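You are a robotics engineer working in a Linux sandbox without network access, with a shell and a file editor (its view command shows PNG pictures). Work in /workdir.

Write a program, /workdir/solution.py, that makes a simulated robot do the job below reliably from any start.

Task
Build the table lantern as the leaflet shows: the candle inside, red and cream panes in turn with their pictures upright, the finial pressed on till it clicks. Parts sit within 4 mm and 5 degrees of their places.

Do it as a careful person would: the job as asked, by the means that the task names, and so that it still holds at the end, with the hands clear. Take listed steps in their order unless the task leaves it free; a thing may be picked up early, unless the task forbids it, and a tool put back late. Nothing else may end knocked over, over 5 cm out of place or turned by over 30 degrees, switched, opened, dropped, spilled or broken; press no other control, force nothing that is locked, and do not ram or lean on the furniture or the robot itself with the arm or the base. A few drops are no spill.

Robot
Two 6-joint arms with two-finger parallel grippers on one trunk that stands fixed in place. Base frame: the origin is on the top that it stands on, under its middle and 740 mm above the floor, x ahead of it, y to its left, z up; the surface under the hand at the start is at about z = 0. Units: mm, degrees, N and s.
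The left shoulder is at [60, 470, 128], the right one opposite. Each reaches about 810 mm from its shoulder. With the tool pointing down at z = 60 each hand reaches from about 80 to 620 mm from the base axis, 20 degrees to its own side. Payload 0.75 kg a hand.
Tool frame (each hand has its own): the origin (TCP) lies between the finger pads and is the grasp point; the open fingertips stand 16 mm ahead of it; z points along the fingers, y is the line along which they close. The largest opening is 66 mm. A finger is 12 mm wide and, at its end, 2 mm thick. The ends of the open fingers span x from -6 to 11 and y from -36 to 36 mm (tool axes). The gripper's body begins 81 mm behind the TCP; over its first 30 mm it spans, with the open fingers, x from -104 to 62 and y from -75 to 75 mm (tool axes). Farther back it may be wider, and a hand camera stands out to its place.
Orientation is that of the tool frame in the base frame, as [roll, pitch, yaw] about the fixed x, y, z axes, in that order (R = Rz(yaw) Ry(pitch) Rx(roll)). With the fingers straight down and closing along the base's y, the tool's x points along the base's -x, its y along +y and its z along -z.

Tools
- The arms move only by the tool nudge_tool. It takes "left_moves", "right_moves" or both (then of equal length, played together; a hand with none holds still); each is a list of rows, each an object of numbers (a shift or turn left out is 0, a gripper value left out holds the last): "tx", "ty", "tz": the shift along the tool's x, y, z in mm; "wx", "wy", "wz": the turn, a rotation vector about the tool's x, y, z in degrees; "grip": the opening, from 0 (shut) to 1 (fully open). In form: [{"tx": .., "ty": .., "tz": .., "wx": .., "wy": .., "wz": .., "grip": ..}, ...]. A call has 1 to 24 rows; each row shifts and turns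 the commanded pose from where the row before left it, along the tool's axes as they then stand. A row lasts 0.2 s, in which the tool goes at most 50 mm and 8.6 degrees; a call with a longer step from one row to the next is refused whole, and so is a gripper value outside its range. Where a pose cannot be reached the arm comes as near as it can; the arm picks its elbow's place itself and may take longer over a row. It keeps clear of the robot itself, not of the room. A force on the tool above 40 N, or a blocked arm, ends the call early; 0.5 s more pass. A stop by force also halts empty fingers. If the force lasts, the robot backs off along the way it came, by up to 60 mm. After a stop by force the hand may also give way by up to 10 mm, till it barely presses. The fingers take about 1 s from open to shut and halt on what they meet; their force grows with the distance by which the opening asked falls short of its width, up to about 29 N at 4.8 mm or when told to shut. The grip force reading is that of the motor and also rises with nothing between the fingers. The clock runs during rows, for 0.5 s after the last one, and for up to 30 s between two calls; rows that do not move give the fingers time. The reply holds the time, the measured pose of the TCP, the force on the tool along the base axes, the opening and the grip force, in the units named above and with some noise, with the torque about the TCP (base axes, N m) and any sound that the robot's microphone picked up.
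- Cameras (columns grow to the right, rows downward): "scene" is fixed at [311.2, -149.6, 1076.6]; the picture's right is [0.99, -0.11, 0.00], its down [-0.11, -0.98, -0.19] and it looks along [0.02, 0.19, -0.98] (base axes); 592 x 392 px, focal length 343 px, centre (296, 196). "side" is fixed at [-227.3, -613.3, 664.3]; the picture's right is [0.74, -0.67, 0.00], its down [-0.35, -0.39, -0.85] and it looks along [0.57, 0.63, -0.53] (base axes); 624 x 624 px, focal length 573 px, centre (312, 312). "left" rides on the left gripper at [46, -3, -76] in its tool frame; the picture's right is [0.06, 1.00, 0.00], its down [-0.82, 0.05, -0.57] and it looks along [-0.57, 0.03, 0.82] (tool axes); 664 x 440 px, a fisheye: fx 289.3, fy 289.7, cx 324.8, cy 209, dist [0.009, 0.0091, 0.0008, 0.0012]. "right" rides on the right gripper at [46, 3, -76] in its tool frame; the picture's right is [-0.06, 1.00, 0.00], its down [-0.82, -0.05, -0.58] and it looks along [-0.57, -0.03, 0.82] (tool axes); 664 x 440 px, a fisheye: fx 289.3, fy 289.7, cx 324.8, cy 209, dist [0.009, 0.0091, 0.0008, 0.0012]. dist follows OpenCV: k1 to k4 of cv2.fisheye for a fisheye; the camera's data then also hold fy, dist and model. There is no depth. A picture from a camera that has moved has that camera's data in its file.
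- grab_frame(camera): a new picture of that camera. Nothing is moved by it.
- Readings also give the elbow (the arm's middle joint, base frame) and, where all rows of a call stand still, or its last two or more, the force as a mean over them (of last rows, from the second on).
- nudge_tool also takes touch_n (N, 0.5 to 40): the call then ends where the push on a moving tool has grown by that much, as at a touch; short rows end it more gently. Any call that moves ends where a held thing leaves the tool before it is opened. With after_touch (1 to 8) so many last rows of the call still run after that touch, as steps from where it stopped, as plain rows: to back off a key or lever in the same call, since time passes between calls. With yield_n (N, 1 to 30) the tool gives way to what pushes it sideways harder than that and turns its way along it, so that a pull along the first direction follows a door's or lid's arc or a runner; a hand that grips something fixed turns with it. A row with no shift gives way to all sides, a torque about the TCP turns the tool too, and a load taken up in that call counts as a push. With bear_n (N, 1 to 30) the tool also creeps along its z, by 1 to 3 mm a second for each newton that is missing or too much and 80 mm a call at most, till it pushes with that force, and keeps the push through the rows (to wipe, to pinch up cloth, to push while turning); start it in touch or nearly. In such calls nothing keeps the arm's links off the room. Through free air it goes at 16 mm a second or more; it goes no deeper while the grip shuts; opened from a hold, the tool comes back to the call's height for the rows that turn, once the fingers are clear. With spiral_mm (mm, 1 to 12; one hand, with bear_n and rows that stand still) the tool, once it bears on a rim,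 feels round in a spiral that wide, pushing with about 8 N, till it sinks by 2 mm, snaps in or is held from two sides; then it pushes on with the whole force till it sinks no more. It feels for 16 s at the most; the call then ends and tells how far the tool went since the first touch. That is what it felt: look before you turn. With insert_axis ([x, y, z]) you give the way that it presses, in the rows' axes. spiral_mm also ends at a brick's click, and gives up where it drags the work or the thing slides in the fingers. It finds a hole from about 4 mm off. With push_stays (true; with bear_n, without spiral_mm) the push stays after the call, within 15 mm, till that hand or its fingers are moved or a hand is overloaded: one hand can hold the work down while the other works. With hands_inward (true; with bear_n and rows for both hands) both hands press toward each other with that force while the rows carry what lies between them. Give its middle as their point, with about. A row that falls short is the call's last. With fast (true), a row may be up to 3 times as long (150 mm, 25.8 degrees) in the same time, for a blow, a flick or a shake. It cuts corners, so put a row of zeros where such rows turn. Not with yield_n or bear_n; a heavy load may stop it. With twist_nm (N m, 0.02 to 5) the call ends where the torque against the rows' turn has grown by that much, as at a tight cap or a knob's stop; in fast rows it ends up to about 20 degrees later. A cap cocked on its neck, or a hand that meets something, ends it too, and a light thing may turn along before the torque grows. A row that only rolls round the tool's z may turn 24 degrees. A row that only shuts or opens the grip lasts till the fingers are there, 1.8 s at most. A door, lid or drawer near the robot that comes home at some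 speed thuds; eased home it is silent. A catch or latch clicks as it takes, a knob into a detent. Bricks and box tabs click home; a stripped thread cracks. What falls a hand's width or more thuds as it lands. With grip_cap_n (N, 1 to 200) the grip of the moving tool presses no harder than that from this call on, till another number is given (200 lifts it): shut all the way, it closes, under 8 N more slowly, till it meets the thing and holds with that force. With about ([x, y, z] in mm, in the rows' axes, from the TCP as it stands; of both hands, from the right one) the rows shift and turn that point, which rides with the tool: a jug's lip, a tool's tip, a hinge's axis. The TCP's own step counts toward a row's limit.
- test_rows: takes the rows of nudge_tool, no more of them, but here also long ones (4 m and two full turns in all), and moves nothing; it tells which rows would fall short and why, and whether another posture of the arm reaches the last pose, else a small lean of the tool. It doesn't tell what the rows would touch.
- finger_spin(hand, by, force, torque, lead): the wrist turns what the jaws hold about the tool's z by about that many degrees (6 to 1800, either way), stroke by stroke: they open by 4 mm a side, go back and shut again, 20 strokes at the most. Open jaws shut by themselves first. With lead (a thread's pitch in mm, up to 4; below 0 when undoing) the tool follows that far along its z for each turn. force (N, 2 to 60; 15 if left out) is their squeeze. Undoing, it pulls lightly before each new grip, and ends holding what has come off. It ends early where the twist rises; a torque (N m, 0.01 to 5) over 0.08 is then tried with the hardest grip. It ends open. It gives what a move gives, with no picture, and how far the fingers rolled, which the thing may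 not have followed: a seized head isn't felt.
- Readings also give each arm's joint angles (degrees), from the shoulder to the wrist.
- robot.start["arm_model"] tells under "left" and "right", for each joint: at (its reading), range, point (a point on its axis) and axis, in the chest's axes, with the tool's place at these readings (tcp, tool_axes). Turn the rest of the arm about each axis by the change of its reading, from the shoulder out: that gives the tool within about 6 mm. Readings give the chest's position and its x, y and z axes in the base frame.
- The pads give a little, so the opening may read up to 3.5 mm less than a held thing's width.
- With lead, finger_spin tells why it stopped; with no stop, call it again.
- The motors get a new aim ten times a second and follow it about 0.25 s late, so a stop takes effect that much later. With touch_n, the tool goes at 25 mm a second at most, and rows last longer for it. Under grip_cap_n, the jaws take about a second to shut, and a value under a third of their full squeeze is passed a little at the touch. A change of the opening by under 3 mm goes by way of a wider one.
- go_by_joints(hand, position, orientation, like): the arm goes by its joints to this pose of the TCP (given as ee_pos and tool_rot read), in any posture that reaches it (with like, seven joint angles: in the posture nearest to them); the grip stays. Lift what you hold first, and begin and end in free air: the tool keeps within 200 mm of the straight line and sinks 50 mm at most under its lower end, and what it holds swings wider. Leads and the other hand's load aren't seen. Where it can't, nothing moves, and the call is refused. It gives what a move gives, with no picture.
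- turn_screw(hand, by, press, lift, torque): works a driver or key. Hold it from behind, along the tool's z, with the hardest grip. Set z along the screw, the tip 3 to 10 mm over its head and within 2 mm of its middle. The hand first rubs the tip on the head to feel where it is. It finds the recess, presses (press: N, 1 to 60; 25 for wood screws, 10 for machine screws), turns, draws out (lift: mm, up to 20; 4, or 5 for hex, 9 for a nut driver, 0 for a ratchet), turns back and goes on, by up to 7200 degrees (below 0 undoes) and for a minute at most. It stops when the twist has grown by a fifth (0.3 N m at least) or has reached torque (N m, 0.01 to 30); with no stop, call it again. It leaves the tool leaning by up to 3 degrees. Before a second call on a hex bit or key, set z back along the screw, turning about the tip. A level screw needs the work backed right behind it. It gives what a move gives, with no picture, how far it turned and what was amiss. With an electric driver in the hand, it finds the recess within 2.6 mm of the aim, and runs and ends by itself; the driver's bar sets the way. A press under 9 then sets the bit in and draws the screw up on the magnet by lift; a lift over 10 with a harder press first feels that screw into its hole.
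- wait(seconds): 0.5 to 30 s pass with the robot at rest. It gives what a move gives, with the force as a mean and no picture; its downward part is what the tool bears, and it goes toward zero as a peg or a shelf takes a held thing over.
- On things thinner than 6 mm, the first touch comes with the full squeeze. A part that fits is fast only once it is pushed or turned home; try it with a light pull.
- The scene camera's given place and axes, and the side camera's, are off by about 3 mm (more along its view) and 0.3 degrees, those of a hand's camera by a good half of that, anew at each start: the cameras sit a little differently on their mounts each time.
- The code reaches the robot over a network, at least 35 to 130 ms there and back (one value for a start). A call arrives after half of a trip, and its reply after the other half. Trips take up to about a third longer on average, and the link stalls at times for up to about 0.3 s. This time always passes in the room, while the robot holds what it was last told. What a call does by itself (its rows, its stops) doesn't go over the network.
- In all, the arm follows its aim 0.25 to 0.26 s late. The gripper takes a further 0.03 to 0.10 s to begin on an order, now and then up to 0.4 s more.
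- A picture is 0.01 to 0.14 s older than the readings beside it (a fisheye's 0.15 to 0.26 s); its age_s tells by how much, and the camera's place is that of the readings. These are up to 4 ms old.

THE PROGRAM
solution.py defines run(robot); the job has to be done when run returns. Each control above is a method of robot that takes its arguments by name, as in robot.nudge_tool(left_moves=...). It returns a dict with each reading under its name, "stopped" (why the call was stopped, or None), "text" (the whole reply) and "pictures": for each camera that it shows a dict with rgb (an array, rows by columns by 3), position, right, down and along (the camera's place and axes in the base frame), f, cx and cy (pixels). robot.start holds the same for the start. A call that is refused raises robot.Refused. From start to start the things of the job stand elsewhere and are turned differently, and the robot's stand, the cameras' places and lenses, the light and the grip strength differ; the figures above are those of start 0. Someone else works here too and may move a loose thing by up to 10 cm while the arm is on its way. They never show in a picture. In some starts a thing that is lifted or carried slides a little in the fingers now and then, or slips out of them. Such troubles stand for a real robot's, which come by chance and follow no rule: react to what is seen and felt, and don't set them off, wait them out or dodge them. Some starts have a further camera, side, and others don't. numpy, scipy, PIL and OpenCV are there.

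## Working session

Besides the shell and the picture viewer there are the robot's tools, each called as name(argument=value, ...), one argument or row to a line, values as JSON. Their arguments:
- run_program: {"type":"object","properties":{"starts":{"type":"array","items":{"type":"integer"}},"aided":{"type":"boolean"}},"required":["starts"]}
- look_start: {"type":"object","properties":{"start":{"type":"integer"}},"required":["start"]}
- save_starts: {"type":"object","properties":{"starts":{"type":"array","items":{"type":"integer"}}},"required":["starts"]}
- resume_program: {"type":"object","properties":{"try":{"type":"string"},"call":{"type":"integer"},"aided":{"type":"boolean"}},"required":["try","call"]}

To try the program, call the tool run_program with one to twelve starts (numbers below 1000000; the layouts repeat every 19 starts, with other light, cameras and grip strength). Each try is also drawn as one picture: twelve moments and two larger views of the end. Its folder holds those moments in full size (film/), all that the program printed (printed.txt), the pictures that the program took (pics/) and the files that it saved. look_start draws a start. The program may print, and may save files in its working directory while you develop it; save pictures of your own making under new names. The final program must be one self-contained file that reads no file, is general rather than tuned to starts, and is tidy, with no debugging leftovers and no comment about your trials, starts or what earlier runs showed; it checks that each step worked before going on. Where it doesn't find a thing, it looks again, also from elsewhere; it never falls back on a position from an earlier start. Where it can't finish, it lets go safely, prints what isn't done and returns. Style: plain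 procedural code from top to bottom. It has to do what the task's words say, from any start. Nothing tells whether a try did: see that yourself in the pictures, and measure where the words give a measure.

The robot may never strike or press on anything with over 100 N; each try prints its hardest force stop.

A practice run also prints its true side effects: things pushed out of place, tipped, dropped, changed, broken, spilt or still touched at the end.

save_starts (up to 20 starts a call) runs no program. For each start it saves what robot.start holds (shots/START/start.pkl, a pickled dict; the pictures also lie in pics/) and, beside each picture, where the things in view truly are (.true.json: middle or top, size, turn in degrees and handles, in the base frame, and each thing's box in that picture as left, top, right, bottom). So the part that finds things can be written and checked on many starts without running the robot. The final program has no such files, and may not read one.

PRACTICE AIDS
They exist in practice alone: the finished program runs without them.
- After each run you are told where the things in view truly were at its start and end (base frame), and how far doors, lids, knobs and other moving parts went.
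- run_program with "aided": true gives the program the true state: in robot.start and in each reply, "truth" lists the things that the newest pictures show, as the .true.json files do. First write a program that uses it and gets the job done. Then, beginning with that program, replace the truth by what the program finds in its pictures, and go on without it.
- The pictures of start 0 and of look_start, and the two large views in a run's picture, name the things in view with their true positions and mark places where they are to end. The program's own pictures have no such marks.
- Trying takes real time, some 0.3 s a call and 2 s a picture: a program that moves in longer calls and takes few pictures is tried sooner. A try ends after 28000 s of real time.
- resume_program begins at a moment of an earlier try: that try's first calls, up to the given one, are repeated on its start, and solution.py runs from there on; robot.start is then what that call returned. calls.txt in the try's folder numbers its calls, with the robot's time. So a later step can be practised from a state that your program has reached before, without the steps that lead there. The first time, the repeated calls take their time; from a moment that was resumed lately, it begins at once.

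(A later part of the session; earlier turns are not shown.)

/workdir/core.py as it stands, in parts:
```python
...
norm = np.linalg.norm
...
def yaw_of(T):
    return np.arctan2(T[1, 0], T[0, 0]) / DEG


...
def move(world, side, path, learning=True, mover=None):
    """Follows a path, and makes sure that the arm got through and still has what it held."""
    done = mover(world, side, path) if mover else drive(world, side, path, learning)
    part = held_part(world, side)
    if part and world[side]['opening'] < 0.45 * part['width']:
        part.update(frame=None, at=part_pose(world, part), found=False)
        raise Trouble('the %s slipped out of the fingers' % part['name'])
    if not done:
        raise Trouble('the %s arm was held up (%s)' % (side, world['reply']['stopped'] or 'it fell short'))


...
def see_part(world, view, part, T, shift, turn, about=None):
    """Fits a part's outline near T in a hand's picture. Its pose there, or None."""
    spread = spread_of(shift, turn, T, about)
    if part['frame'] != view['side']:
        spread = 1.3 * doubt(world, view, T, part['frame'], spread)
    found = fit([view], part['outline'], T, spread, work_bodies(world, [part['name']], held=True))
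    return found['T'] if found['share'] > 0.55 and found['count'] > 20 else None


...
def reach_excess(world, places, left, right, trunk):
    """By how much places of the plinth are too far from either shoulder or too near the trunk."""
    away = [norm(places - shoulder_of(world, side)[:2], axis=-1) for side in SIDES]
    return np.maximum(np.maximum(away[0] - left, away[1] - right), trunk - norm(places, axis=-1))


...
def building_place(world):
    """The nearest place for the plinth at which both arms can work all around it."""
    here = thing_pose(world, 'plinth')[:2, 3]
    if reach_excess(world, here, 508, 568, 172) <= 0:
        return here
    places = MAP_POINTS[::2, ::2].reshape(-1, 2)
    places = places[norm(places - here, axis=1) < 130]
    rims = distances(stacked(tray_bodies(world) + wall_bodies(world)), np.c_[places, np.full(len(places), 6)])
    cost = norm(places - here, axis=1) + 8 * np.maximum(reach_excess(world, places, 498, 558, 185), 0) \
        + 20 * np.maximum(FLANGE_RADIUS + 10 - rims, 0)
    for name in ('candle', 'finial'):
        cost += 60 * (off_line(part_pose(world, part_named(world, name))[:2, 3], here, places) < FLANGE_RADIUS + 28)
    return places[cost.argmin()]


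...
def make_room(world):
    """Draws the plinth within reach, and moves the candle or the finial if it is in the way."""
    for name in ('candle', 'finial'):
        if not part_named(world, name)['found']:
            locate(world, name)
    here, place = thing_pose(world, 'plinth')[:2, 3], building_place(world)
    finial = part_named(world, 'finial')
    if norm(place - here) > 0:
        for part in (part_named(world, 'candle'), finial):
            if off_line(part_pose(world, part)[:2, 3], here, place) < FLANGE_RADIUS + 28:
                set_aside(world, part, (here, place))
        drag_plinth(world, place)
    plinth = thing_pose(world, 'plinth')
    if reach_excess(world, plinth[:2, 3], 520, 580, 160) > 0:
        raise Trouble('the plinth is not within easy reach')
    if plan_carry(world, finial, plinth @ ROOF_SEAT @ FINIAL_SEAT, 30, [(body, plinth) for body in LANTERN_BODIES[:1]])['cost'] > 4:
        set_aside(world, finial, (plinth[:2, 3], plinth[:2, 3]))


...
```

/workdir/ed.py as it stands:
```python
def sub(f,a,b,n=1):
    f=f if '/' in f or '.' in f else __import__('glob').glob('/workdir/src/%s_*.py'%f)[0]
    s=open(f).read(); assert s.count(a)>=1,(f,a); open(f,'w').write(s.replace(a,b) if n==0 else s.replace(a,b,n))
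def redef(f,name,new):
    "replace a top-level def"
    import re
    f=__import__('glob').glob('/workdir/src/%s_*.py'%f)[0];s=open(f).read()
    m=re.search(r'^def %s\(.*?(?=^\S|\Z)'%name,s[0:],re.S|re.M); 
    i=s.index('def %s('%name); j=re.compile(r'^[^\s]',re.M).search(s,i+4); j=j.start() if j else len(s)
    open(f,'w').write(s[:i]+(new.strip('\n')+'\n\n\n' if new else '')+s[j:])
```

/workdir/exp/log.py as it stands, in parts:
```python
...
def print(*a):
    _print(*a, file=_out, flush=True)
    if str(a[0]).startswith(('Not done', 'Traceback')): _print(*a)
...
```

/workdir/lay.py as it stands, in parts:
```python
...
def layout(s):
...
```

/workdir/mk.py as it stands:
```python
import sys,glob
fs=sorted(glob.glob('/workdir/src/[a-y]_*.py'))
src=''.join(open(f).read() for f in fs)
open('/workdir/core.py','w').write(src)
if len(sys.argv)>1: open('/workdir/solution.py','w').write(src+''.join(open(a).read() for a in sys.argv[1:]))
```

```bash
cd /workdir; cat > e1.py <<'EOF'
from ed import *
sub('k', "if reach_excess(world, here, 508, 568, 172) <= 0:", "if reach_excess(world, here, 492, 568, 182) <= 0:")
sub('k', "reach_excess(world, places, 498, 558, 185)", "reach_excess(world, places, 484, 558, 195)")
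sub('k', "reach_excess(world, plinth[:2, 3], 520, 580, 160)", "reach_excess(world, plinth[:2, 3], 500, 580, 170)")
sub('k', "places[norm(places - here, axis=1) < 130]", "places[norm(places - here, axis=1) < 170]")
EOF
python3 e1.py; python3 mk.py exp/log.py; (python3 off.py 0 1 2 3 4 5 6 7 8 9 > o1.txt &  python3 off.py 10 11 12 13 14 15 16 17 18 > o2.txt; wait); cat o1.txt o2.txt; cat lay.py; python3 - <<'EOF'
from lay import *
for s in range(19):
    L=layout(s); print(s, {k:np.round([T[0,3],T[1,3],yaw_of(T)]).tolist() for k,T in L.items()})
EOF
```

```text
0 fi0.3r10 drag[-112.   48.] ca0.0l10 pa0.3l20 pa0.3l20 pa0.4l20 pa0.3l20 pa0.4l20 pa0.1l20 po0.4l28 po0.8l28 po0.2l20 po0.2l20 po0.3l20 po0.3l20 ro0.0r10 fi0.2r10 cpu 19 sim 578
1 fi0.0r10 drag[-104.   24.] ca0.6r10 pa0.3l20 pa0.4l20 pa0.4l20 pa0.2l20 pa0.4l20 pa0.1l20 po0.4l28 po0.4l20 po0.2l20 po0.2l20 po0.3l20 po0.3l20 ro0.1r10 fi0.0r10 cpu 18 sim 586
2 ASIDE ca0.5r30 fi2.3r20 drag[-76.   3.] ca0.1l10 pa0.4l20 pa0.4l20 pa0.2l20 pa0.1l20 pa0.2l20 pa0.2l20 po0.5l28 po0.8l28 po0.2l20 po0.2l20 po0.3l20 po0.4l20 ro0.3r20 fi2.3r20 cpu 21 sim 615
3 fi2.0r20 drag[-54.  19.] ca0.1r10 pa0.3l20 pa0.8l20 pa1.2l20 pa0.4l20 pa0.5l20 pa0.2l20 po0.7l28 po0.9l28 po0.2l20 po0.7l20 po1.5l28 po2.1l28 ro0.1r10 fi2.0r20 cpu 24 sim 620
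4 fi0.5r20 drag[-87.   7.] ca0.0l10 pa0.2l20 pa0.4l20 pa0.2l20 pa0.2l20 pa0.3l20 pa0.1l20 po0.3l28 po0.1l20 po0.2l20 po0.2l20 po0.2l20 po0.2l20 ro0.3r20 fi0.6r20 cpu 27 sim 574
5 fi0.1r10 drag[-67.  39.] ca0.1r10 pa0.2l20 pa0.5l20 pa1.3l20 pa0.3l20 pa0.3l20 pa0.0l20 po0.7l28 po0.7l28 po0.2l20 po0.4l20 po1.0l20 po0.8l20 ro0.0r10 fi0.0r10 cpu 21 sim 600
6 fi0.6r10 drag[-9. 27.] ca0.1r10 pa0.3l20 pa0.6l20 pa1.2l20 pa0.2l20 pa0.4l20 pa0.2l20 po0.6l28 po0.4l20 po0.3l20 po0.4l20 po1.0l20 po0.8l20 ro0.0r10 fi0.5r10 cpu 28 sim 604
7 fi1.4r10 drag[-27.  18.] ca0.7r20 pa0.3l20 pa0.9l20 pa1.1l20 pa0.2l20 pa0.5l20 pa0.4l20 po0.6l28 po0.3l20 po0.3l20 po1.0l28 po2.2l28 po1.4l28 ro0.1r10 fi1.4r10 cpu 26 sim 597
8 fi1.9r10 drag[-50.  29.] ca0.1r10 pa0.3l20 pa0.8l20 pa1.2l20 pa0.3l20 pa0.4l20 pa0.3l20 po0.6l28 po0.6l20 po0.3l20 po0.9l20 po1.7l28 po1.9l28 ro0.0r10 fi1.9r10 cpu 10 sim 608
9 fiinf ASIDE fi1.8r20 drag[-47.  43.] ca0.1r10 pa0.3l20 pa0.8l20 pa1.2l20 pa0.3l20 pa0.4l20 pa0.4l20 po0.6l28 po0.5l20 po0.3l20 po1.0l28 po2.2l28 po1.4l28 ro0.1r10 fi0.1r10 cpu 8 sim 653
10 ASIDE fi0.1l10 fi0.2l10 drag[-160.   12.] ca0.3r10 pa0.4l20 pa0.4l20 pa0.2l20 pa0.1l20 pa0.2l20 pa0.2l20 po0.4l28 po0.8l28 po0.2l20 po0.2l20 po0.3l20 po0.3l20 ro0.0r10 fi0.2l10 cpu 21 sim 621
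11 fi0.2r10 drag[17.  4.] ca0.0r10 pa0.3l20 pa0.3l20 pa0.2l20 pa0.1l20 pa0.2l20 pa0.2l20 po0.0l20 po0.2l20 po0.6l20 po0.2l20 po0.3l20 po0.4l20 ro0.0r10 fi0.2r10 cpu 20 sim 593
12 fiinf ASIDE fi0.0r10 drag[-76.   8.] ca0.3r10 pa0.2l20 pa0.3l20 pa0.4l20 pa0.3l20 pa0.2l20 pa0.0l20 po0.5l28 po0.6l20 po0.2l20 po0.2l20 po0.3l20 po0.4l20 ro0.3r20 fi0.0l10 cpu 24 sim 612
13 fi0.6r10 drag[-2. 22.] ca0.0l10 pa0.3l20 pa0.9l20 pa1.2l20 pa0.2l20 pa0.4l20 pa0.2l20 po0.6l28 po0.3l20 po0.8l20 po0.6l20 po1.5l28 po1.4l28 ro0.0r10 fi0.6r10 cpu 17 sim 601
14 fi0.1l10 drag[0. 0.] ca0.0r10 pa0.3l20 pa0.3l20 pa0.2l20 pa0.1l20 pa0.2l20 pa0.1l20 po0.1l20 po0.2l20 po0.4l20 po0.2l20 po0.3l20 po0.4l20 ro0.0r10 fi0.0l10 cpu 25 sim 566
15 fi0.5r10 drag[0. 0.] ca0.9r10 pa0.3l20 pa0.5l20 pa0.5l20 pa0.1l20 pa0.3l20 pa0.2l20 po0.6l28 po0.6l20 po0.2l20 po0.4l20 po0.6l20 po0.7l20 ro0.3r10 fi0.6l10 cpu 20 sim 565
16 fi1.6r20 drag[-43.   3.] ca0.0r10 pa0.3l20 pa0.3l20 pa0.4l20 pa0.4l20 pa0.4l20 pa0.0l20 po0.5l28 po0.8l28 po0.2l20 po0.2l20 po0.3l20 po0.4l20 ro0.4r20 fi1.6r20 cpu 17 sim 586
17 fi0.8r20 drag[0. 0.] ca0.1l10 pa0.3l20 pa0.5l20 pa1.2l20 pa0.1l20 pa0.3l20 pa0.8l20 po0.3l20 po0.5l20 po0.2l20 po1.3l28 po1.0l20 po0.8l20 ro0.0r10 fi0.8r10 cpu 24 sim 571
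18 fi0.3r10 drag[-30.  41.] ca0.1r10 pa0.4l20 pa0.4l20 pa0.2l20 pa0.1l20 pa0.2l20 pa0.2l20 po0.5l28 po0.7l28 po0.2l20 po0.2l20 po0.3l20 po0.3l20 ro0.0r10 fi0.2r10 cpu 20 sim 588
from dv import *
def things(s):
    out={}
    for f in sorted(glob.glob(f'shots/{s}/pics/*.true.json')):
        for t in json.load(open(f))['things']:
            key=(t['name'],tuple(np.round(t['centre'][:2])))
            out[key]=t
    return list(out.values())
def layout(s):
    th=things(s);L={}
    for n,k in [('lantern plinth','plinth'),('lantern roof','roof'),('battery candle','candle'),('brass finial','finial')]:
        a=[t for t in th if t['name']==n]
        L[k]=flat(*a[0]['centre'][:2],a[0]['foot_top_z'][0],a[0]['yaw']) if a else None
    red=sorted([t for t in th if t['name']=='red pane'],key=lambda t:t['centre'][1])
    if len(red)==3:
        d=np.array(red[2]['centre'])-red[0]['centre']
        L['rack']=flat(*red[1]['centre'][:2],0,np.degrees(np.arctan2(-d[0],d[1])))
    return L
if __name__=='__main__':
    for s in range(19):
        L=layout(s);st=pickle.load(open(f'shots/{s}/start.pkl','rb'))
        sl=np.array(st['arm_model']['left']['point'][1]);sr=np.array(st['arm_model']['right']['point'][1])
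        f=lambda T:'(%4.0f %4.0f %2.0f %4.0f)'%(*T[:3,3],yaw_of(T)) if T is not None else 'None'
        print(s,*[k[:3]+f(L.get(k)) for k in('rack','plinth','roof','candle','finial')],'dL %.0f dR %.0f'%(norm(L['plinth'][:2,3]-sl[:2]),norm(L['plinth'][:2,3]-sr[:2])),sl,st['right_ee_pos'])
0 {'plinth': [362.0, -28.0, -86.0], 'roof': [352.0, -305.0, -93.0], 'candle': [194.0, -83.0, 151.0], 'finial': [193.0, -185.0, 65.0], 'rack': [346.0, 260.0, 0.0]}
1 {'plinth': [329.0, -9.0, -79.0], 'roof': [320.0, -324.0, 123.0], 'candle': [139.0, -270.0, 69.0], 'finial': [456.0, -95.0, 2.0], 'rack': [346.0, 260.0, 0.0]}
2 {'plinth': [356.0, 37.0, 84.0], 'roof': [346.0, -262.0, -98.0], 'candle': [235.0, 111.0, 91.0], 'finial': [189.0, -346.0, -125.0], 'rack': [346.0, 310.0, 0.0]}
3 {'plinth': [289.0, -9.0, -88.0], 'roof': [285.0, -301.0, -46.0], 'candle': [119.0, 41.0, 50.0], 'finial': [119.0, -317.0, 167.0], 'rack': [290.0, 255.0, 2.0]}
4 {'plinth': [367.0, 33.0, -64.0], 'roof': [425.0, -219.0, 100.0], 'candle': [164.0, 56.0, 98.0], 'finial': [201.0, -138.0, 74.0], 'rack': [396.0, 310.0, 0.0]}
5 {'plinth': [292.0, -24.0, -98.0], 'roof': [323.0, -280.0, -90.0], 'candle': [-4.0, -183.0, 149.0], 'finial': [71.0, -139.0, 82.0], 'rack': [296.0, 260.0, 0.0]}
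6 {'plinth': [229.0, -12.0, -20.0], 'roof': [323.0, -280.0, -90.0], 'candle': [-12.0, -195.0, -121.0], 'finial': [204.0, -281.0, 78.0], 'rack': [296.0, 260.0, 0.0]}
7 {'plinth': [252.0, -3.0, 174.0], 'roof': [273.0, -280.0, -90.0], 'candle': [53.0, -82.0, 32.0], 'finial': [20.0, -293.0, -38.0], 'rack': [246.0, 260.0, 0.0]}
8 {'plinth': [260.0, -19.0, 1.0], 'roof': [323.0, -280.0, -90.0], 'candle': [90.0, -164.0, -127.0], 'finial': [111.0, -299.0, -130.0], 'rack': [274.0, 256.0, 2.0]}
9 {'plinth': [272.0, -28.0, -81.0], 'roof': [273.0, -280.0, -90.0], 'candle': [56.0, -157.0, -116.0], 'finial': [81.0, -48.0, 145.0], 'rack': [246.0, 260.0, 0.0]}
10 {'plinth': [385.0, 3.0, 87.0], 'roof': [375.0, -347.0, 179.0], 'candle': [122.0, -240.0, 74.0], 'finial': [158.0, 43.0, -41.0], 'rack': [346.0, 260.0, 0.0]}
11 {'plinth': [173.0, 41.0, -29.0], 'roof': [373.0, -230.0, -90.0], 'candle': [239.0, -129.0, -109.0], 'finial': [11.0, -154.0, 60.0], 'rack': [346.0, 310.0, 0.0]}
12 {'plinth': [356.0, 37.0, -92.0], 'roof': [355.0, -248.0, -97.0], 'candle': [204.0, -277.0, 103.0], 'finial': [219.0, -55.0, 9.0], 'rack': [346.0, 310.0, 0.0]}
13 {'plinth': [197.0, -17.0, 106.0], 'roof': [323.0, -280.0, -90.0], 'candle': [357.0, -7.0, 83.0], 'finial': [85.0, -242.0, 30.0], 'rack': [285.0, 258.0, 2.0]}
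14 {'plinth': [184.0, 33.0, -25.0], 'roof': [373.0, -230.0, -90.0], 'candle': [143.0, -148.0, 14.0], 'finial': [388.0, 76.0, 88.0], 'rack': [346.0, 310.0, 0.0]}
15 {'plinth': [263.0, 35.0, 100.0], 'roof': [327.0, -275.0, 86.0], 'candle': [185.0, -327.0, 40.0], 'finial': [96.0, -104.0, 140.0], 'rack': [296.0, 310.0, 0.0]}
16 {'plinth': [338.0, 37.0, -85.0], 'roof': [274.0, -213.0, -2.0], 'candle': [177.0, 47.0, 89.0], 'finial': [177.0, -323.0, 147.0], 'rack': [338.0, 309.0, 3.0]}
17 {'plinth': [186.0, 14.0, -175.0], 'roof': [323.0, -280.0, -90.0], 'candle': [348.0, 37.0, -66.0], 'finial': [81.0, -129.0, 168.0], 'rack': [296.0, 260.0, 0.0]}
18 {'plinth': [255.0, -26.0, 79.0], 'roof': [373.0, -280.0, -90.0], 'candle': [134.0, -190.0, 10.0], 'finial': [255.0, -288.0, -143.0], 'rack': [346.0, 260.0, 0.0]}
```

```bash
cd /workdir; cat > e2.py <<'EOF'
from ed import *
sub('j', """    return found['T'] if found['share'] > 0.55 and found['count'] > 20 else None""",
"""    return found['T'] if found['share'] > (0.4 if part['frame'] == 'rack' else 0.55) and found['count'] > 20 else None""")
sub('i', """    if part and world[side]['opening'] < 0.45 * part['width']:""",
"""    if part and (world[side]['opening'] < 3 or 'left the tool' in str(world['reply']['stopped'])):""")
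EOF
python3 e2.py; python3 mk.py exp/log.py
```

```text
(no output)
```

run_program(
  starts=[1,4,5,6,8,11,13,14,15,16,17,18],
  aided=true,
)

```text
start 1: the program ran to its end; ended at 979 s after 713 calls; force stops 0; side effects: none; picture: runs/019_start1/film.png
truly, at the start (base frame, mm): lantern plinth middle [329.0, -9.0, 13.0], turned -79.0 degrees; battery candle middle [139.0, -270.0, 38.0], turned 69.0 degrees; lantern post middle [241.0, 372.0, 69.0], turned -90.0 degrees; red pane middle [346.0, 350.0, 62.0], turned -90.0 degrees; lantern post middle [241.0, 327.0, 69.0], turned -90.0 degrees; cream pane middle [436.0, 350.0, 62.0], turned -90.0 degrees; lantern post middle [241.0, 282.0, 69.0], turned -90.0 degrees; red pane middle [346.0, 260.0, 62.0], turned -90.0 degrees; lantern post middle [241.0, 237.0, 69.0], turned -90.0 degrees; cream pane middle [436.0, 260.0, 62.0], turned -90.0 degrees; lantern post middle [241.0, 192.0, 69.0], turned -90.0 degrees; red pane middle [346.0, 170.0, 62.0], turned -90.0 degrees; lantern post middle [241.0, 147.0, 69.0], turned -90.0 degrees; cream pane middle [436.0, 170.0, 62.0], turned -90.0 degrees; lantern roof middle [320.0, -324.0, 41.0], turned 123.0 degrees; brass finial middle [456.0, -95.0, 20.0], turned 2.0 degrees
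truly, at the end (base frame, mm): lantern plinth middle [225.0, 14.0, 13.0], turned -80.0 degrees; battery candle middle [224.0, 14.0, 48.0], turned -11.0 degrees; lantern post middle [213.0, 79.0, 76.0], turned -58.0 degrees; red pane middle [187.0, 60.0, 67.0], turned -140.0 degrees; lantern post middle [163.0, 37.0, 76.0], turned -35.0 degrees; cream pane middle [245.0, 68.0, 67.0], turned 160.0 degrees; lantern post middle [275.0, 56.0, 76.0], turned 145.0 degrees; red pane middle [283.0, 24.0, 67.0], turned -80.0 degrees; lantern post middle [174.0, -28.0, 76.0], turned 174.0 degrees; cream pane middle [168.0, 5.0, 67.0], turned -80.0 degrees; lantern post middle [286.0, -8.0, 76.0], turned 144.0 degrees; red pane middle [205.0, -39.0, 67.0], turned 160.0 degrees; lantern post middle [236.0, -51.0, 76.0], turned -110.0 degrees; cream pane middle [262.0, -31.0, 67.0], turned -140.0 degrees; lantern roof middle [224.0, 15.0, 162.0], turned 100.0 degrees; brass finial middle [224.0, 15.0, 204.0], turned 118.0 degrees

start 4: the program ran to its end; ended at 1000 s after 747 calls; force stops 0; side effects: none; picture: runs/019_start4/film.png
truly, at the start (base frame, mm): lantern plinth middle [367.0, 33.0, 13.0], turned -64.0 degrees; battery candle middle [164.0, 56.0, 38.0], turned 98.0 degrees; lantern post middle [291.0, 422.0, 69.0], turned -90.0 degrees; red pane middle [396.0, 400.0, 62.0], turned -90.0 degrees; lantern post middle [291.0, 377.0, 69.0], turned -90.0 degrees; cream pane middle [486.0, 400.0, 62.0], turned -90.0 degrees; lantern post middle [291.0, 332.0, 69.0], turned -90.0 degrees; red pane middle [396.0, 310.0, 62.0], turned -90.0 degrees; lantern post middle [291.0, 287.0, 69.0], turned -90.0 degrees; cream pane middle [486.0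, 310.0, 62.0], turned -90.0 degrees; lantern post middle [291.0, 242.0, 69.0], turned -90.0 degrees; red pane middle [396.0, 220.0, 62.0], turned -90.0 degrees; lantern post middle [291.0, 197.0, 69.0], turned -90.0 degrees; cream pane middle [486.0, 220.0, 62.0], turned -90.0 degrees; lantern roof middle [425.0, -219.0, 41.0], turned 100.0 degrees; brass finial middle [201.0, -138.0, 20.0], turned 74.0 degrees
truly, at the end (base frame, mm): lantern plinth middle [275.0, 41.0, 13.0], turned -60.0 degrees; battery candle middle [275.0, 41.0, 48.0], turned 54.0 degrees; lantern post middle [242.0, 98.0, 76.0], turned 136.0 degrees; red pane middle [223.0, 70.0, 67.0], turned -120.0 degrees; lantern post middle [308.0, 99.0, 76.0], turned 135.0 degrees; cream pane middle [274.0, 99.0, 67.0], turned -179.0 degrees; lantern post middle [209.0, 41.0, 76.0], turned 135.0 degrees; red pane middle [325.0, 70.0, 67.0], turned -59.0 degrees; lantern post middle [341.0, 42.0, 76.0], turned -164.0 degrees; cream pane middle [226.0, 12.0, 67.0], turned 121.0 degrees; lantern post middle [242.0, -16.0, 76.0], turned -74.0 degrees; red pane middle [275.0, -18.0, 67.0], turned -180.0 degrees; lantern post middle [308.0, -16.0, 76.0], turned -90.0 degrees; cream pane middle [325.0, 13.0, 67.0], turned -119.0 degrees; lantern roof middle [276.0, 41.0, 162.0], turned 120.0 degrees; brass finial middle [276.0, 41.0, 204.0], turned 74.0 degrees

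start 5: the program ran to its end; ended at 949 s after 695 calls; force stops 0; side effects: none; picture: runs/019_start5/film.png
truly, at the start (base frame, mm): lantern plinth middle [292.0, -24.0, 13.0], turned -98.0 degrees; battery candle middle [-4.0, -183.0, 38.0], turned 149.0 degrees; lantern post middle [191.0, 372.0, 69.0], turned -90.0 degrees; red pane middle [296.0, 350.0, 62.0], turned -90.0 degrees; lantern post middle [191.0, 327.0, 69.0], turned -90.0 degrees; cream pane middle [386.0, 350.0, 62.0], turned -90.0 degrees; lantern post middle [191.0, 282.0, 69.0], turned -90.0 degrees; red pane middle [296.0, 260.0, 62.0], turned -90.0 degrees; lantern post middle [191.0, 237.0, 69.0], turned -90.0 degrees; cream pane middle [386.0, 260.0, 62.0], turned -90.0 degrees; lantern post middle [191.0, 192.0, 69.0], turned -90.0 degrees; red pane middle [296.0, 170.0, 62.0], turned -90.0 degrees; lantern post middle [191.0, 147.0, 69.0], turned -90.0 degrees; cream pane middle [386.0, 170.0, 62.0], turned -90.0 degrees; lantern roof middle [323.0, -280.0, 41.0], turned -90.0 degrees; brass finial middle [71.0, -139.0, 20.0], turned 82.0 degrees
truly, at the end (base frame, mm): lantern plinth middle [238.0, 23.0, 13.0], turned -95.0 degrees; battery candle middle [238.0, 23.0, 48.0], turned 131.0 degrees; lantern post middle [244.0, 89.0, 76.0], turned -20.0 degrees; red pane middle [271.0, 70.0, 67.0], turned -35.0 degrees; lantern post middle [185.0, 61.0, 76.0], turned -5.0 degrees; cream pane middle [214.0, 75.0, 67.0], turned -155.0 degrees; lantern post middle [298.0, 51.0, 76.0], turned 39.0 degrees; red pane middle [184.0, 28.0, 67.0], turned -95.0 degrees; lantern post middle [178.0, -5.0, 76.0], turned 160.0 degrees; cream pane middle [295.0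, 18.0, 67.0], turned -95.0 degrees; lantern post middle [292.0, -15.0, 76.0], turned -155.0 degrees; red pane middle [262.0, -29.0, 67.0], turned -155.0 degrees; lantern post middle [233.0, -43.0, 76.0], turned -125.0 degrees; cream pane middle [204.0, -26.0, 67.0], turned 145.0 degrees; lantern roof middle [237.0, 23.0, 162.0], turned -35.0 degrees; brass finial middle [237.0, 23.0, 204.0], turned 93.0 degrees

start 6: the program ran to its end; ended at 892 s after 642 calls; force stops 0; side effects: none; picture: runs/019_start6/film.png
truly, at the start (base frame, mm): lantern plinth middle [229.0, -12.0, 13.0], turned -20.0 degrees; battery candle middle [-12.0, -195.0, 38.0], turned -121.0 degrees; lantern post middle [191.0, 372.0, 69.0], turned -90.0 degrees; red pane middle [296.0, 350.0, 62.0], turned -90.0 degrees; lantern post middle [191.0, 327.0, 69.0], turned -90.0 degrees; cream pane middle [386.0, 350.0, 62.0], turned -90.0 degrees; lantern post middle [191.0, 282.0, 69.0], turned -90.0 degrees; red pane middle [296.0, 260.0, 62.0], turned -90.0 degrees; lantern post middle [191.0, 237.0, 69.0], turned -90.0 degrees; cream pane middle [386.0, 260.0, 62.0], turned -90.0 degrees; lantern post middle [191.0, 192.0, 69.0], turned -90.0 degrees; red pane middle [296.0, 170.0, 62.0], turned -90.0 degrees; lantern post middle [191.0, 147.0, 69.0], turned -90.0 degrees; cream pane middle [386.0, 170.0, 62.0], turned -90.0 degrees; lantern roof middle [323.0, -280.0, 41.0], turned -90.0 degrees; brass finial middle [204.0, -281.0, 25.0], turned 78.0 degrees
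truly, at the end (base frame, mm): lantern plinth middle [227.0, 15.0, 13.0], turned -22.0 degrees; battery candle middle [227.0, 16.0, 48.0], turned -78.0 degrees; lantern post middle [218.0, 80.0, 76.0], turned -22.0 degrees; red pane middle [192.0, 60.0, 67.0], turned 38.0 degrees; lantern post middle [166.0, 40.0, 76.0], turned -8.0 degrees; cream pane middle [249.0, 68.0, 67.0], turned 157.0 degrees; lantern post middle [279.0, 55.0, 76.0], turned 8.0 degrees; red pane middle [286.0, 23.0, 67.0], turned -82.0 degrees; lantern post middle [174.0, -25.0, 76.0], turned 160.0 degrees; cream pane middle [170.0, 8.0, 67.0], turned -83.0 degrees; lantern post middle [288.0, -10.0, 76.0], turned 142.0 degrees; red pane middle [204.0, -40.0, 67.0], turned 158.0 degrees; lantern post middle [235.0, -50.0, 76.0], turned -68.0 degrees; cream pane middle [261.0, -30.0, 67.0], turned -142.0 degrees; lantern roof middle [226.0, 15.0, 162.0], turned -82.0 degrees; brass finial middle [226.0, 15.0, 204.0], turned -179.0 degrees

start 8: the program ran to its end; ended at 987 s after 701 calls; force stops 0; side effects: none; picture: runs/019_start8/film.png
truly, at the start (base frame, mm): lantern plinth middle [260.0, -19.0, 13.0], turned 1.0 degrees; battery candle middle [90.0, -164.0, 38.0], turned -127.0 degrees; lantern post middle [166.0, 365.0, 69.0], turned -88.0 degrees; red pane middle [272.0, 346.0, 62.0], turned -88.0 degrees; lantern post middle [168.0, 320.0, 69.0], turned -88.0 degrees; cream pane middle [362.0, 349.0, 62.0], turned -88.0 degrees; lantern post middle [169.0, 275.0, 69.0], turned -88.0 degrees; red pane middle [274.0, 256.0, 62.0], turned -88.0 degrees; lantern post middle [170.0, 230.0, 69.0], turned -88.0 degrees; cream pane middle [364.0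, 259.0, 62.0], turned -88.0 degrees; lantern post middle [171.0, 185.0, 69.0], turned -88.0 degrees; red pane middle [277.0, 166.0, 62.0], turned -88.0 degrees; lantern post middle [173.0, 140.0, 69.0], turned -88.0 degrees; cream pane middle [367.0, 169.0, 62.0], turned -88.0 degrees; lantern roof middle [323.0, -280.0, 41.0], turned -90.0 degrees; brass finial middle [111.0, -299.0, 20.0], turned -130.0 degrees
truly, at the end (base frame, mm): lantern plinth middle [224.0, 19.0, 13.0], turned 4.0 degrees; battery candle middle [224.0, 19.0, 48.0], turned -124.0 degrees; lantern post middle [187.0, 73.0, 76.0], turned -41.0 degrees; red pane middle [173.0, 44.0, 67.0], turned 64.0 degrees; lantern post middle [253.0, 78.0, 76.0], turned 34.0 degrees; cream pane middle [220.0, 76.0, 67.0], turned -176.0 degrees; lantern post middle [158.0, 14.0, 76.0], turned 4.0 degrees; red pane middle [274.0, 52.0, 67.0], turned -56.0 degrees; lantern post middle [290.0, 23.0, 76.0], turned 3.0 degrees; cream pane middle [177.0, -14.0, 67.0], turned 124.0 degrees; lantern post middle [195.0, -41.0, 76.0], turned -161.0 degrees; red pane middle [228.0, -41.0, 67.0], turned -176.0 degrees; lantern post middle [261.0, -36.0, 76.0], turned -26.0 degrees; cream pane middle [275.0, -6.0, 67.0], turned -116.0 degrees; lantern roof middle [225.0, 19.0, 162.0], turned -116.0 degrees; brass finial middle [225.0, 19.0, 204.0], turned 129.0 degrees

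start 11: the program ran to its end; ended at 926 s after 680 calls; force stops 0; side effects: none; picture: runs/019_start11/film.png
truly, at the start (base frame, mm): lantern plinth middle [173.0, 41.0, 13.0], turned -29.0 degrees; battery candle middle [239.0, -129.0, 43.0], turned -109.0 degrees; lantern post middle [241.0, 422.0, 69.0], turned -90.0 degrees; red pane middle [346.0, 400.0, 62.0], turned -90.0 degrees; lantern post middle [241.0, 377.0, 69.0], turned -90.0 degrees; cream pane middle [436.0, 400.0, 62.0], turned -90.0 degrees; lantern post middle [241.0, 332.0, 69.0], turned -90.0 degrees; red pane middle [346.0, 310.0, 62.0], turned -90.0 degrees; lantern post middle [241.0, 287.0, 69.0], turned -90.0 degrees; cream pane middle [436.0, 310.0, 62.0], turned -90.0 degrees; lantern post middle [241.0, 242.0, 69.0], turned -90.0 degrees; red pane middle [346.0, 220.0, 62.0], turned -90.0 degrees; lantern post middle [241.0, 197.0, 69.0], turned -90.0 degrees; cream pane middle [436.0, 220.0, 62.0], turned -90.0 degrees; lantern roof middle [373.0, -230.0, 41.0], turned -90.0 degrees; brass finial middle [11.0, -154.0, 20.0], turned 60.0 degrees
truly, at the end (base frame, mm): lantern plinth middle [173.0, 41.0, 13.0], turned -29.0 degrees; battery candle middle [173.0, 40.0, 48.0], turned -92.0 degrees; lantern post middle [172.0, 107.0, 76.0], turned -58.0 degrees; red pane middle [202.0, 93.0, 67.0], turned 151.0 degrees; lantern post middle [115.0, 72.0, 76.0], turned -58.0 degrees; cream pane middle [144.0, 87.0, 67.0], turned -149.0 degrees; lantern post middle [230.0, 76.0, 76.0], turned -43.0 degrees; red pane middle [116.0, 39.0, 67.0], turned 91.0 degrees; lantern post middle [117.0, 6.0, 76.0], turned -118.0 degrees; cream pane middle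 [231.0, 42.0, 67.0], turned -89.0 degrees; lantern post middle [231.0, 9.0, 76.0], turned -134.0 degrees; red pane middle [203.0, -8.0, 67.0], turned -149.0 degrees; lantern post middle [175.0, -25.0, 76.0], turned -119.0 degrees; cream pane middle [145.0, -12.0, 67.0], turned 151.0 degrees; lantern roof middle [172.0, 41.0, 162.0], turned -28.0 degrees; brass finial middle [172.0, 41.0, 204.0], turned 145.0 degrees

start 13: the program ran to its end; ended at 881 s after 657 calls; force stops 0; side effects: none; picture: runs/019_start13/film.png
truly, at the start (base frame, mm): lantern plinth middle [197.0, -17.0, 13.0], turned 106.0 degrees; battery candle middle [357.0, -7.0, 38.0], turned 83.0 degrees; lantern post middle [177.0, 367.0, 69.0], turned -88.0 degrees; red pane middle [283.0, 348.0, 62.0], turned -88.0 degrees; lantern post middle [178.0, 322.0, 69.0], turned -88.0 degrees; cream pane middle [373.0, 350.0, 62.0], turned -88.0 degrees; lantern post middle [180.0, 277.0, 69.0], turned -88.0 degrees; red pane middle [285.0, 258.0, 62.0], turned -88.0 degrees; lantern post middle [181.0, 232.0, 69.0], turned -88.0 degrees; cream pane middle [375.0, 260.0, 62.0], turned -88.0 degrees; lantern post middle [182.0, 187.0, 69.0], turned -88.0 degrees; red pane middle [288.0, 168.0, 62.0], turned -88.0 degrees; lantern post middle [183.0, 142.0, 69.0], turned -88.0 degrees; cream pane middle [378.0, 170.0, 62.0], turned -88.0 degrees; lantern roof middle [323.0, -280.0, 41.0], turned -90.0 degrees; brass finial middle [85.0, -242.0, 20.0], turned 30.0 degrees
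truly, at the end (base frame, mm): lantern plinth middle [204.0, 8.0, 13.0], turned 106.0 degrees; battery candle middle [205.0, 7.0, 48.0], turned 97.0 degrees; lantern post middle [187.0, 72.0, 76.0], turned -44.0 degrees; red pane middle [163.0, 48.0, 67.0], turned 45.0 degrees; lantern post middle [141.0, 25.0, 76.0], turned 1.0 degrees; cream pane middle [218.0, 63.0, 67.0], turned 165.0 degrees; lantern post middle [251.0, 55.0, 76.0], turned 30.0 degrees; red pane middle [262.0, 24.0, 67.0], turned -74.0 degrees; lantern post middle [158.0, -39.0, 76.0], turned 31.0 degrees; cream pane middle [149.0, -8.0, 67.0], turned 105.0 degrees; lantern post middle [268.0, -8.0, 76.0], turned 151.0 degrees; red pane middle [190.0, -47.0, 67.0], turned 166.0 degrees; lantern post middle [222.0, -56.0, 76.0], turned -45.0 degrees; cream pane middle [245.0, -32.0, 67.0], turned -135.0 degrees; lantern roof middle [205.0, 7.0, 162.0], turned -75.0 degrees; brass finial middle [205.0, 7.0, 204.0], turned 105.0 degrees

start 14: the program ran to its end; ended at 924 s after 707 calls; force stops 0; side effects: none; picture: runs/019_start14/film.png
truly, at the start (base frame, mm): lantern plinth middle [184.0, 33.0, 13.0], turned -25.0 degrees; battery candle middle [143.0, -148.0, 38.0], turned 14.0 degrees; lantern post middle [241.0, 422.0, 69.0], turned -90.0 degrees; red pane middle [346.0, 400.0, 62.0], turned -90.0 degrees; lantern post middle [241.0, 377.0, 69.0], turned -90.0 degrees; cream pane middle [436.0, 400.0, 62.0], turned -90.0 degrees; lantern post middle [241.0, 332.0, 69.0], turned -90.0 degrees; red pane middle [346.0, 310.0, 62.0], turned -90.0 degrees; lantern post middle [241.0, 287.0, 69.0], turned -90.0 degrees; cream pane middle [436.0, 310.0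, 62.0], turned -90.0 degrees; lantern post middle [241.0, 242.0, 69.0], turned -90.0 degrees; red pane middle [346.0, 220.0, 62.0], turned -90.0 degrees; lantern post middle [241.0, 197.0, 69.0], turned -90.0 degrees; cream pane middle [436.0, 220.0, 62.0], turned -90.0 degrees; lantern roof middle [373.0, -230.0, 41.0], turned -90.0 degrees; brass finial middle [388.0, 76.0, 20.0], turned 88.0 degrees
truly, at the end (base frame, mm): lantern plinth middle [184.0, 33.0, 13.0], turned -25.0 degrees; battery candle middle [184.0, 33.0, 48.0], turned 14.0 degrees; lantern post middle [179.0, 99.0, 76.0], turned -44.0 degrees; red pane middle [152.0, 80.0, 67.0], turned -145.0 degrees; lantern post middle [125.0, 62.0, 76.0], turned -55.0 degrees; cream pane middle [209.0, 85.0, 67.0], turned 155.0 degrees; lantern post middle [239.0, 71.0, 76.0], turned 155.0 degrees; red pane middle [241.0, 38.0, 67.0], turned -85.0 degrees; lantern post middle [130.0, -4.0, 76.0], turned 79.0 degrees; cream pane middle [127.0, 29.0, 67.0], turned 95.0 degrees; lantern post middle [244.0, 5.0, 76.0], turned -131.0 degrees; red pane middle [159.0, -21.0, 67.0], turned 155.0 degrees; lantern post middle [190.0, -32.0, 76.0], turned -129.0 degrees; cream pane middle [217.0, -14.0, 67.0], turned -145.0 degrees; lantern roof middle [184.0, 33.0, 162.0], turned -85.0 degrees; brass finial middle [184.0, 33.0, 204.0], turned 87.0 degrees

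start 15: the program ran to its end; ended at 498 s after 315 calls; force stops 0; side effects: none; picture: runs/019_start15/film.png
truly, at the start (base frame, mm): lantern plinth middle [263.0, 35.0, 13.0], turned 100.0 degrees; battery candle middle [185.0, -327.0, 43.0], turned 40.0 degrees; lantern post middle [191.0, 422.0, 69.0], turned -90.0 degrees; red pane middle [296.0, 400.0, 62.0], turned -90.0 degrees; lantern post middle [191.0, 377.0, 69.0], turned -90.0 degrees; cream pane middle [386.0, 400.0, 62.0], turned -90.0 degrees; lantern post middle [191.0, 332.0, 69.0], turned -90.0 degrees; red pane middle [296.0, 310.0, 62.0], turned -90.0 degrees; lantern post middle [191.0, 287.0, 69.0], turned -90.0 degrees; cream pane middle [386.0, 310.0, 62.0], turned -90.0 degrees; lantern post middle [191.0, 242.0, 69.0], turned -90.0 degrees; red pane middle [296.0, 220.0, 62.0], turned -90.0 degrees; lantern post middle [191.0, 197.0, 69.0], turned -90.0 degrees; cream pane middle [386.0, 220.0, 62.0], turned -90.0 degrees; lantern roof middle [327.0, -275.0, 41.0], turned 86.0 degrees; brass finial middle [96.0, -104.0, 20.0], turned 140.0 degrees
truly, at the end (base frame, mm): lantern plinth middle [263.0, 35.0, 13.0], turned 100.0 degrees; battery candle middle [217.0, -233.0, 24.0], turned -21.0 degrees; lantern post middle [191.0, 422.0, 69.0], turned -90.0 degrees; red pane middle [296.0, 400.0, 62.0], turned -90.0 degrees; lantern post middle [191.0, 377.0, 69.0], turned -90.0 degrees; cream pane middle [386.0, 400.0, 62.0], turned -90.0 degrees; lantern post middle [191.0, 332.0, 69.0], turned -90.0 degrees; red pane middle [296.0, 310.0, 62.0], turned -90.0 degrees; lantern post middle [191.0, 287.0, 69.0], turned -90.0 degrees; cream pane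 middle [386.0, 310.0, 62.0], turned -90.0 degrees; lantern post middle [191.0, 242.0, 69.0], turned -90.0 degrees; red pane middle [296.0, 220.0, 62.0], turned -90.0 degrees; lantern post middle [191.0, 197.0, 69.0], turned -90.0 degrees; cream pane middle [386.0, 220.0, 62.0], turned -90.0 degrees; lantern roof middle [327.0, -275.0, 41.0], turned 86.0 degrees; brass finial middle [96.0, -104.0, 20.0], turned 140.0 degrees
Not done: the candle cannot be found

start 16: the program ran to its end; ended at 888 s after 656 calls; force stops 0; side effects: none; picture: runs/019_start16/film.png
truly, at the start (base frame, mm): lantern plinth middle [338.0, 37.0, 13.0], turned -85.0 degrees; battery candle middle [177.0, 47.0, 38.0], turned 89.0 degrees; lantern post middle [228.0, 416.0, 69.0], turned -87.0 degrees; red pane middle [334.0, 399.0, 62.0], turned -87.0 degrees; lantern post middle [230.0, 371.0, 69.0], turned -87.0 degrees; cream pane middle [423.0, 403.0, 62.0], turned -87.0 degrees; lantern post middle [232.0, 326.0, 69.0], turned -87.0 degrees; red pane middle [338.0, 309.0, 62.0], turned -87.0 degrees; lantern post middle [234.0, 281.0, 69.0], turned -87.0 degrees; cream pane middle [428.0, 313.0, 62.0], turned -87.0 degrees; lantern post middle [236.0, 236.0, 69.0], turned -87.0 degrees; red pane middle [342.0, 219.0, 62.0], turned -87.0 degrees; lantern post middle [238.0, 192.0, 69.0], turned -87.0 degrees; cream pane middle [432.0, 223.0, 62.0], turned -87.0 degrees; lantern roof middle [274.0, -213.0, 41.0], turned -2.0 degrees; brass finial middle [177.0, -323.0, 25.0], turned 147.0 degrees
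truly, at the end (base frame, mm): lantern plinth middle [276.0, 41.0, 13.0], turned -88.0 degrees; battery candle middle [277.0, 42.0, 48.0], turned 36.0 degrees; lantern post middle [274.0, 107.0, 76.0], turned -27.0 degrees; red pane middle [245.0, 89.0, 67.0], turned -148.0 degrees; lantern post middle [218.0, 71.0, 76.0], turned -28.0 degrees; cream pane middle [302.0, 92.0, 67.0], turned 153.0 degrees; lantern post middle [332.0, 76.0, 76.0], turned 167.0 degrees; red pane middle [333.0, 43.0, 67.0], turned -88.0 degrees; lantern post middle [220.0, 5.0, 76.0], turned 167.0 degrees; cream pane middle [219.0, 39.0, 67.0], turned -88.0 degrees; lantern post middle [334.0, 10.0, 76.0], turned -148.0 degrees; red pane middle [249.0, -12.0, 67.0], turned 152.0 degrees; lantern post middle [279.0, -25.0, 76.0], turned -117.0 degrees; cream pane middle [307.0, -9.0, 67.0], turned -148.0 degrees; lantern roof middle [275.0, 41.0, 162.0], turned 33.0 degrees; brass finial middle [275.0, 41.0, 204.0], turned 41.0 degrees

start 17: the program ran to its end; ended at 1009 s after 721 calls; force stops 0; side effects: none; picture: runs/019_start17/film.png
truly, at the start (base frame, mm): lantern plinth middle [186.0, 14.0, 13.0], turned -175.0 degrees; battery candle middle [348.0, 37.0, 38.0], turned -66.0 degrees; lantern post middle [191.0, 372.0, 69.0], turned -90.0 degrees; red pane middle [296.0, 350.0, 62.0], turned -90.0 degrees; lantern post middle [191.0, 327.0, 69.0], turned -90.0 degrees; cream pane middle [386.0, 350.0, 62.0], turned -90.0 degrees; lantern post middle [191.0, 282.0, 69.0], turned -90.0 degrees; red pane middle [296.0, 260.0, 62.0], turned -90.0 degrees; lantern post middle [191.0, 237.0, 69.0], turned -90.0 degrees; cream pane middle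 [386.0, 260.0, 62.0], turned -90.0 degrees; lantern post middle [191.0, 192.0, 69.0], turned -90.0 degrees; red pane middle [296.0, 170.0, 62.0], turned -90.0 degrees; lantern post middle [191.0, 147.0, 69.0], turned -90.0 degrees; cream pane middle [386.0, 170.0, 62.0], turned -90.0 degrees; lantern roof middle [323.0, -280.0, 41.0], turned -90.0 degrees; brass finial middle [81.0, -129.0, 20.0], turned 168.0 degrees
truly, at the end (base frame, mm): lantern plinth middle [186.0, 14.0, 13.0], turned -175.0 degrees; battery candle middle [186.0, 13.0, 48.0], turned -61.0 degrees; lantern post middle [148.0, 68.0, 76.0], turned -40.0 degrees; red pane middle [135.0, 38.0, 67.0], turned -115.0 degrees; lantern post middle [214.0, 74.0, 76.0], turned 19.0 degrees; cream pane middle [182.0, 68.0, 67.0], turned -175.0 degrees; lantern post middle [120.0, 9.0, 76.0], turned -101.0 degrees; red pane middle [233.0, 47.0, 67.0], turned 125.0 degrees; lantern post middle [252.0, 19.0, 76.0], turned 5.0 degrees; cream pane middle [140.0, -19.0, 67.0], turned 125.0 degrees; lantern post middle [158.0, -46.0, 76.0], turned -41.0 degrees; red pane middle [192.0, -45.0, 67.0], turned -175.0 degrees; lantern post middle [224.0, -40.0, 76.0], turned -70.0 degrees; cream pane middle [238.0, -11.0, 67.0], turned -115.0 degrees; lantern roof middle [186.0, 13.0, 162.0], turned 5.0 degrees; brass finial middle [186.0, 13.0, 204.0], turned 157.0 degrees

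start 18: the program ran to its end; ended at 912 s after 703 calls; force stops 0; side effects: none; picture: runs/019_start18/film.png
truly, at the start (base frame, mm): lantern plinth middle [255.0, -26.0, 13.0], turned 79.0 degrees; battery candle middle [134.0, -190.0, 38.0], turned 10.0 degrees; lantern post middle [241.0, 372.0, 69.0], turned -90.0 degrees; red pane middle [346.0, 350.0, 62.0], turned -90.0 degrees; lantern post middle [241.0, 327.0, 69.0], turned -90.0 degrees; cream pane middle [436.0, 350.0, 62.0], turned -90.0 degrees; lantern post middle [241.0, 282.0, 69.0], turned -90.0 degrees; red pane middle [346.0, 260.0, 62.0], turned -90.0 degrees; lantern post middle [241.0, 237.0, 69.0], turned -90.0 degrees; cream pane middle [436.0, 260.0, 62.0], turned -90.0 degrees; lantern post middle [241.0, 192.0, 69.0], turned -90.0 degrees; red pane middle [346.0, 170.0, 62.0], turned -90.0 degrees; lantern post middle [241.0, 147.0, 69.0], turned -90.0 degrees; cream pane middle [436.0, 170.0, 62.0], turned -90.0 degrees; lantern roof middle [373.0, -280.0, 41.0], turned -90.0 degrees; brass finial middle [255.0, -288.0, 25.0], turned -143.0 degrees
truly, at the end (base frame, mm): lantern plinth middle [241.0, 18.0, 13.0], turned 74.0 degrees; battery candle middle [242.0, 17.0, 48.0], turned -97.0 degrees; lantern post middle [196.0, 65.0, 76.0], turned -29.0 degrees; red pane middle [187.0, 34.0, 67.0], turned -107.0 degrees; lantern post middle [260.0, 81.0, 76.0], turned -16.0 degrees; cream pane middle [229.0, 71.0, 67.0], turned -166.0 degrees; lantern post middle [177.0, 2.0, 76.0], turned -31.0 degrees; red pane middle [285.0, 59.0, 67.0], turned 134.0 degrees; lantern post middle [306.0, 33.0, 76.0], turned -32.0 degrees; cream pane middle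 [201.0, -22.0, 67.0], turned 134.0 degrees; lantern post middle [223.0, -46.0, 76.0], turned -91.0 degrees; red pane middle [254.0, -38.0, 67.0], turned -166.0 degrees; lantern post middle [287.0, -30.0, 76.0], turned -61.0 degrees; cream pane middle [296.0, 1.0, 67.0], turned -106.0 degrees; lantern roof middle [242.0, 17.0, 162.0], turned -46.0 degrees; brass finial middle [242.0, 17.0, 204.0], turned 155.0 degrees
```

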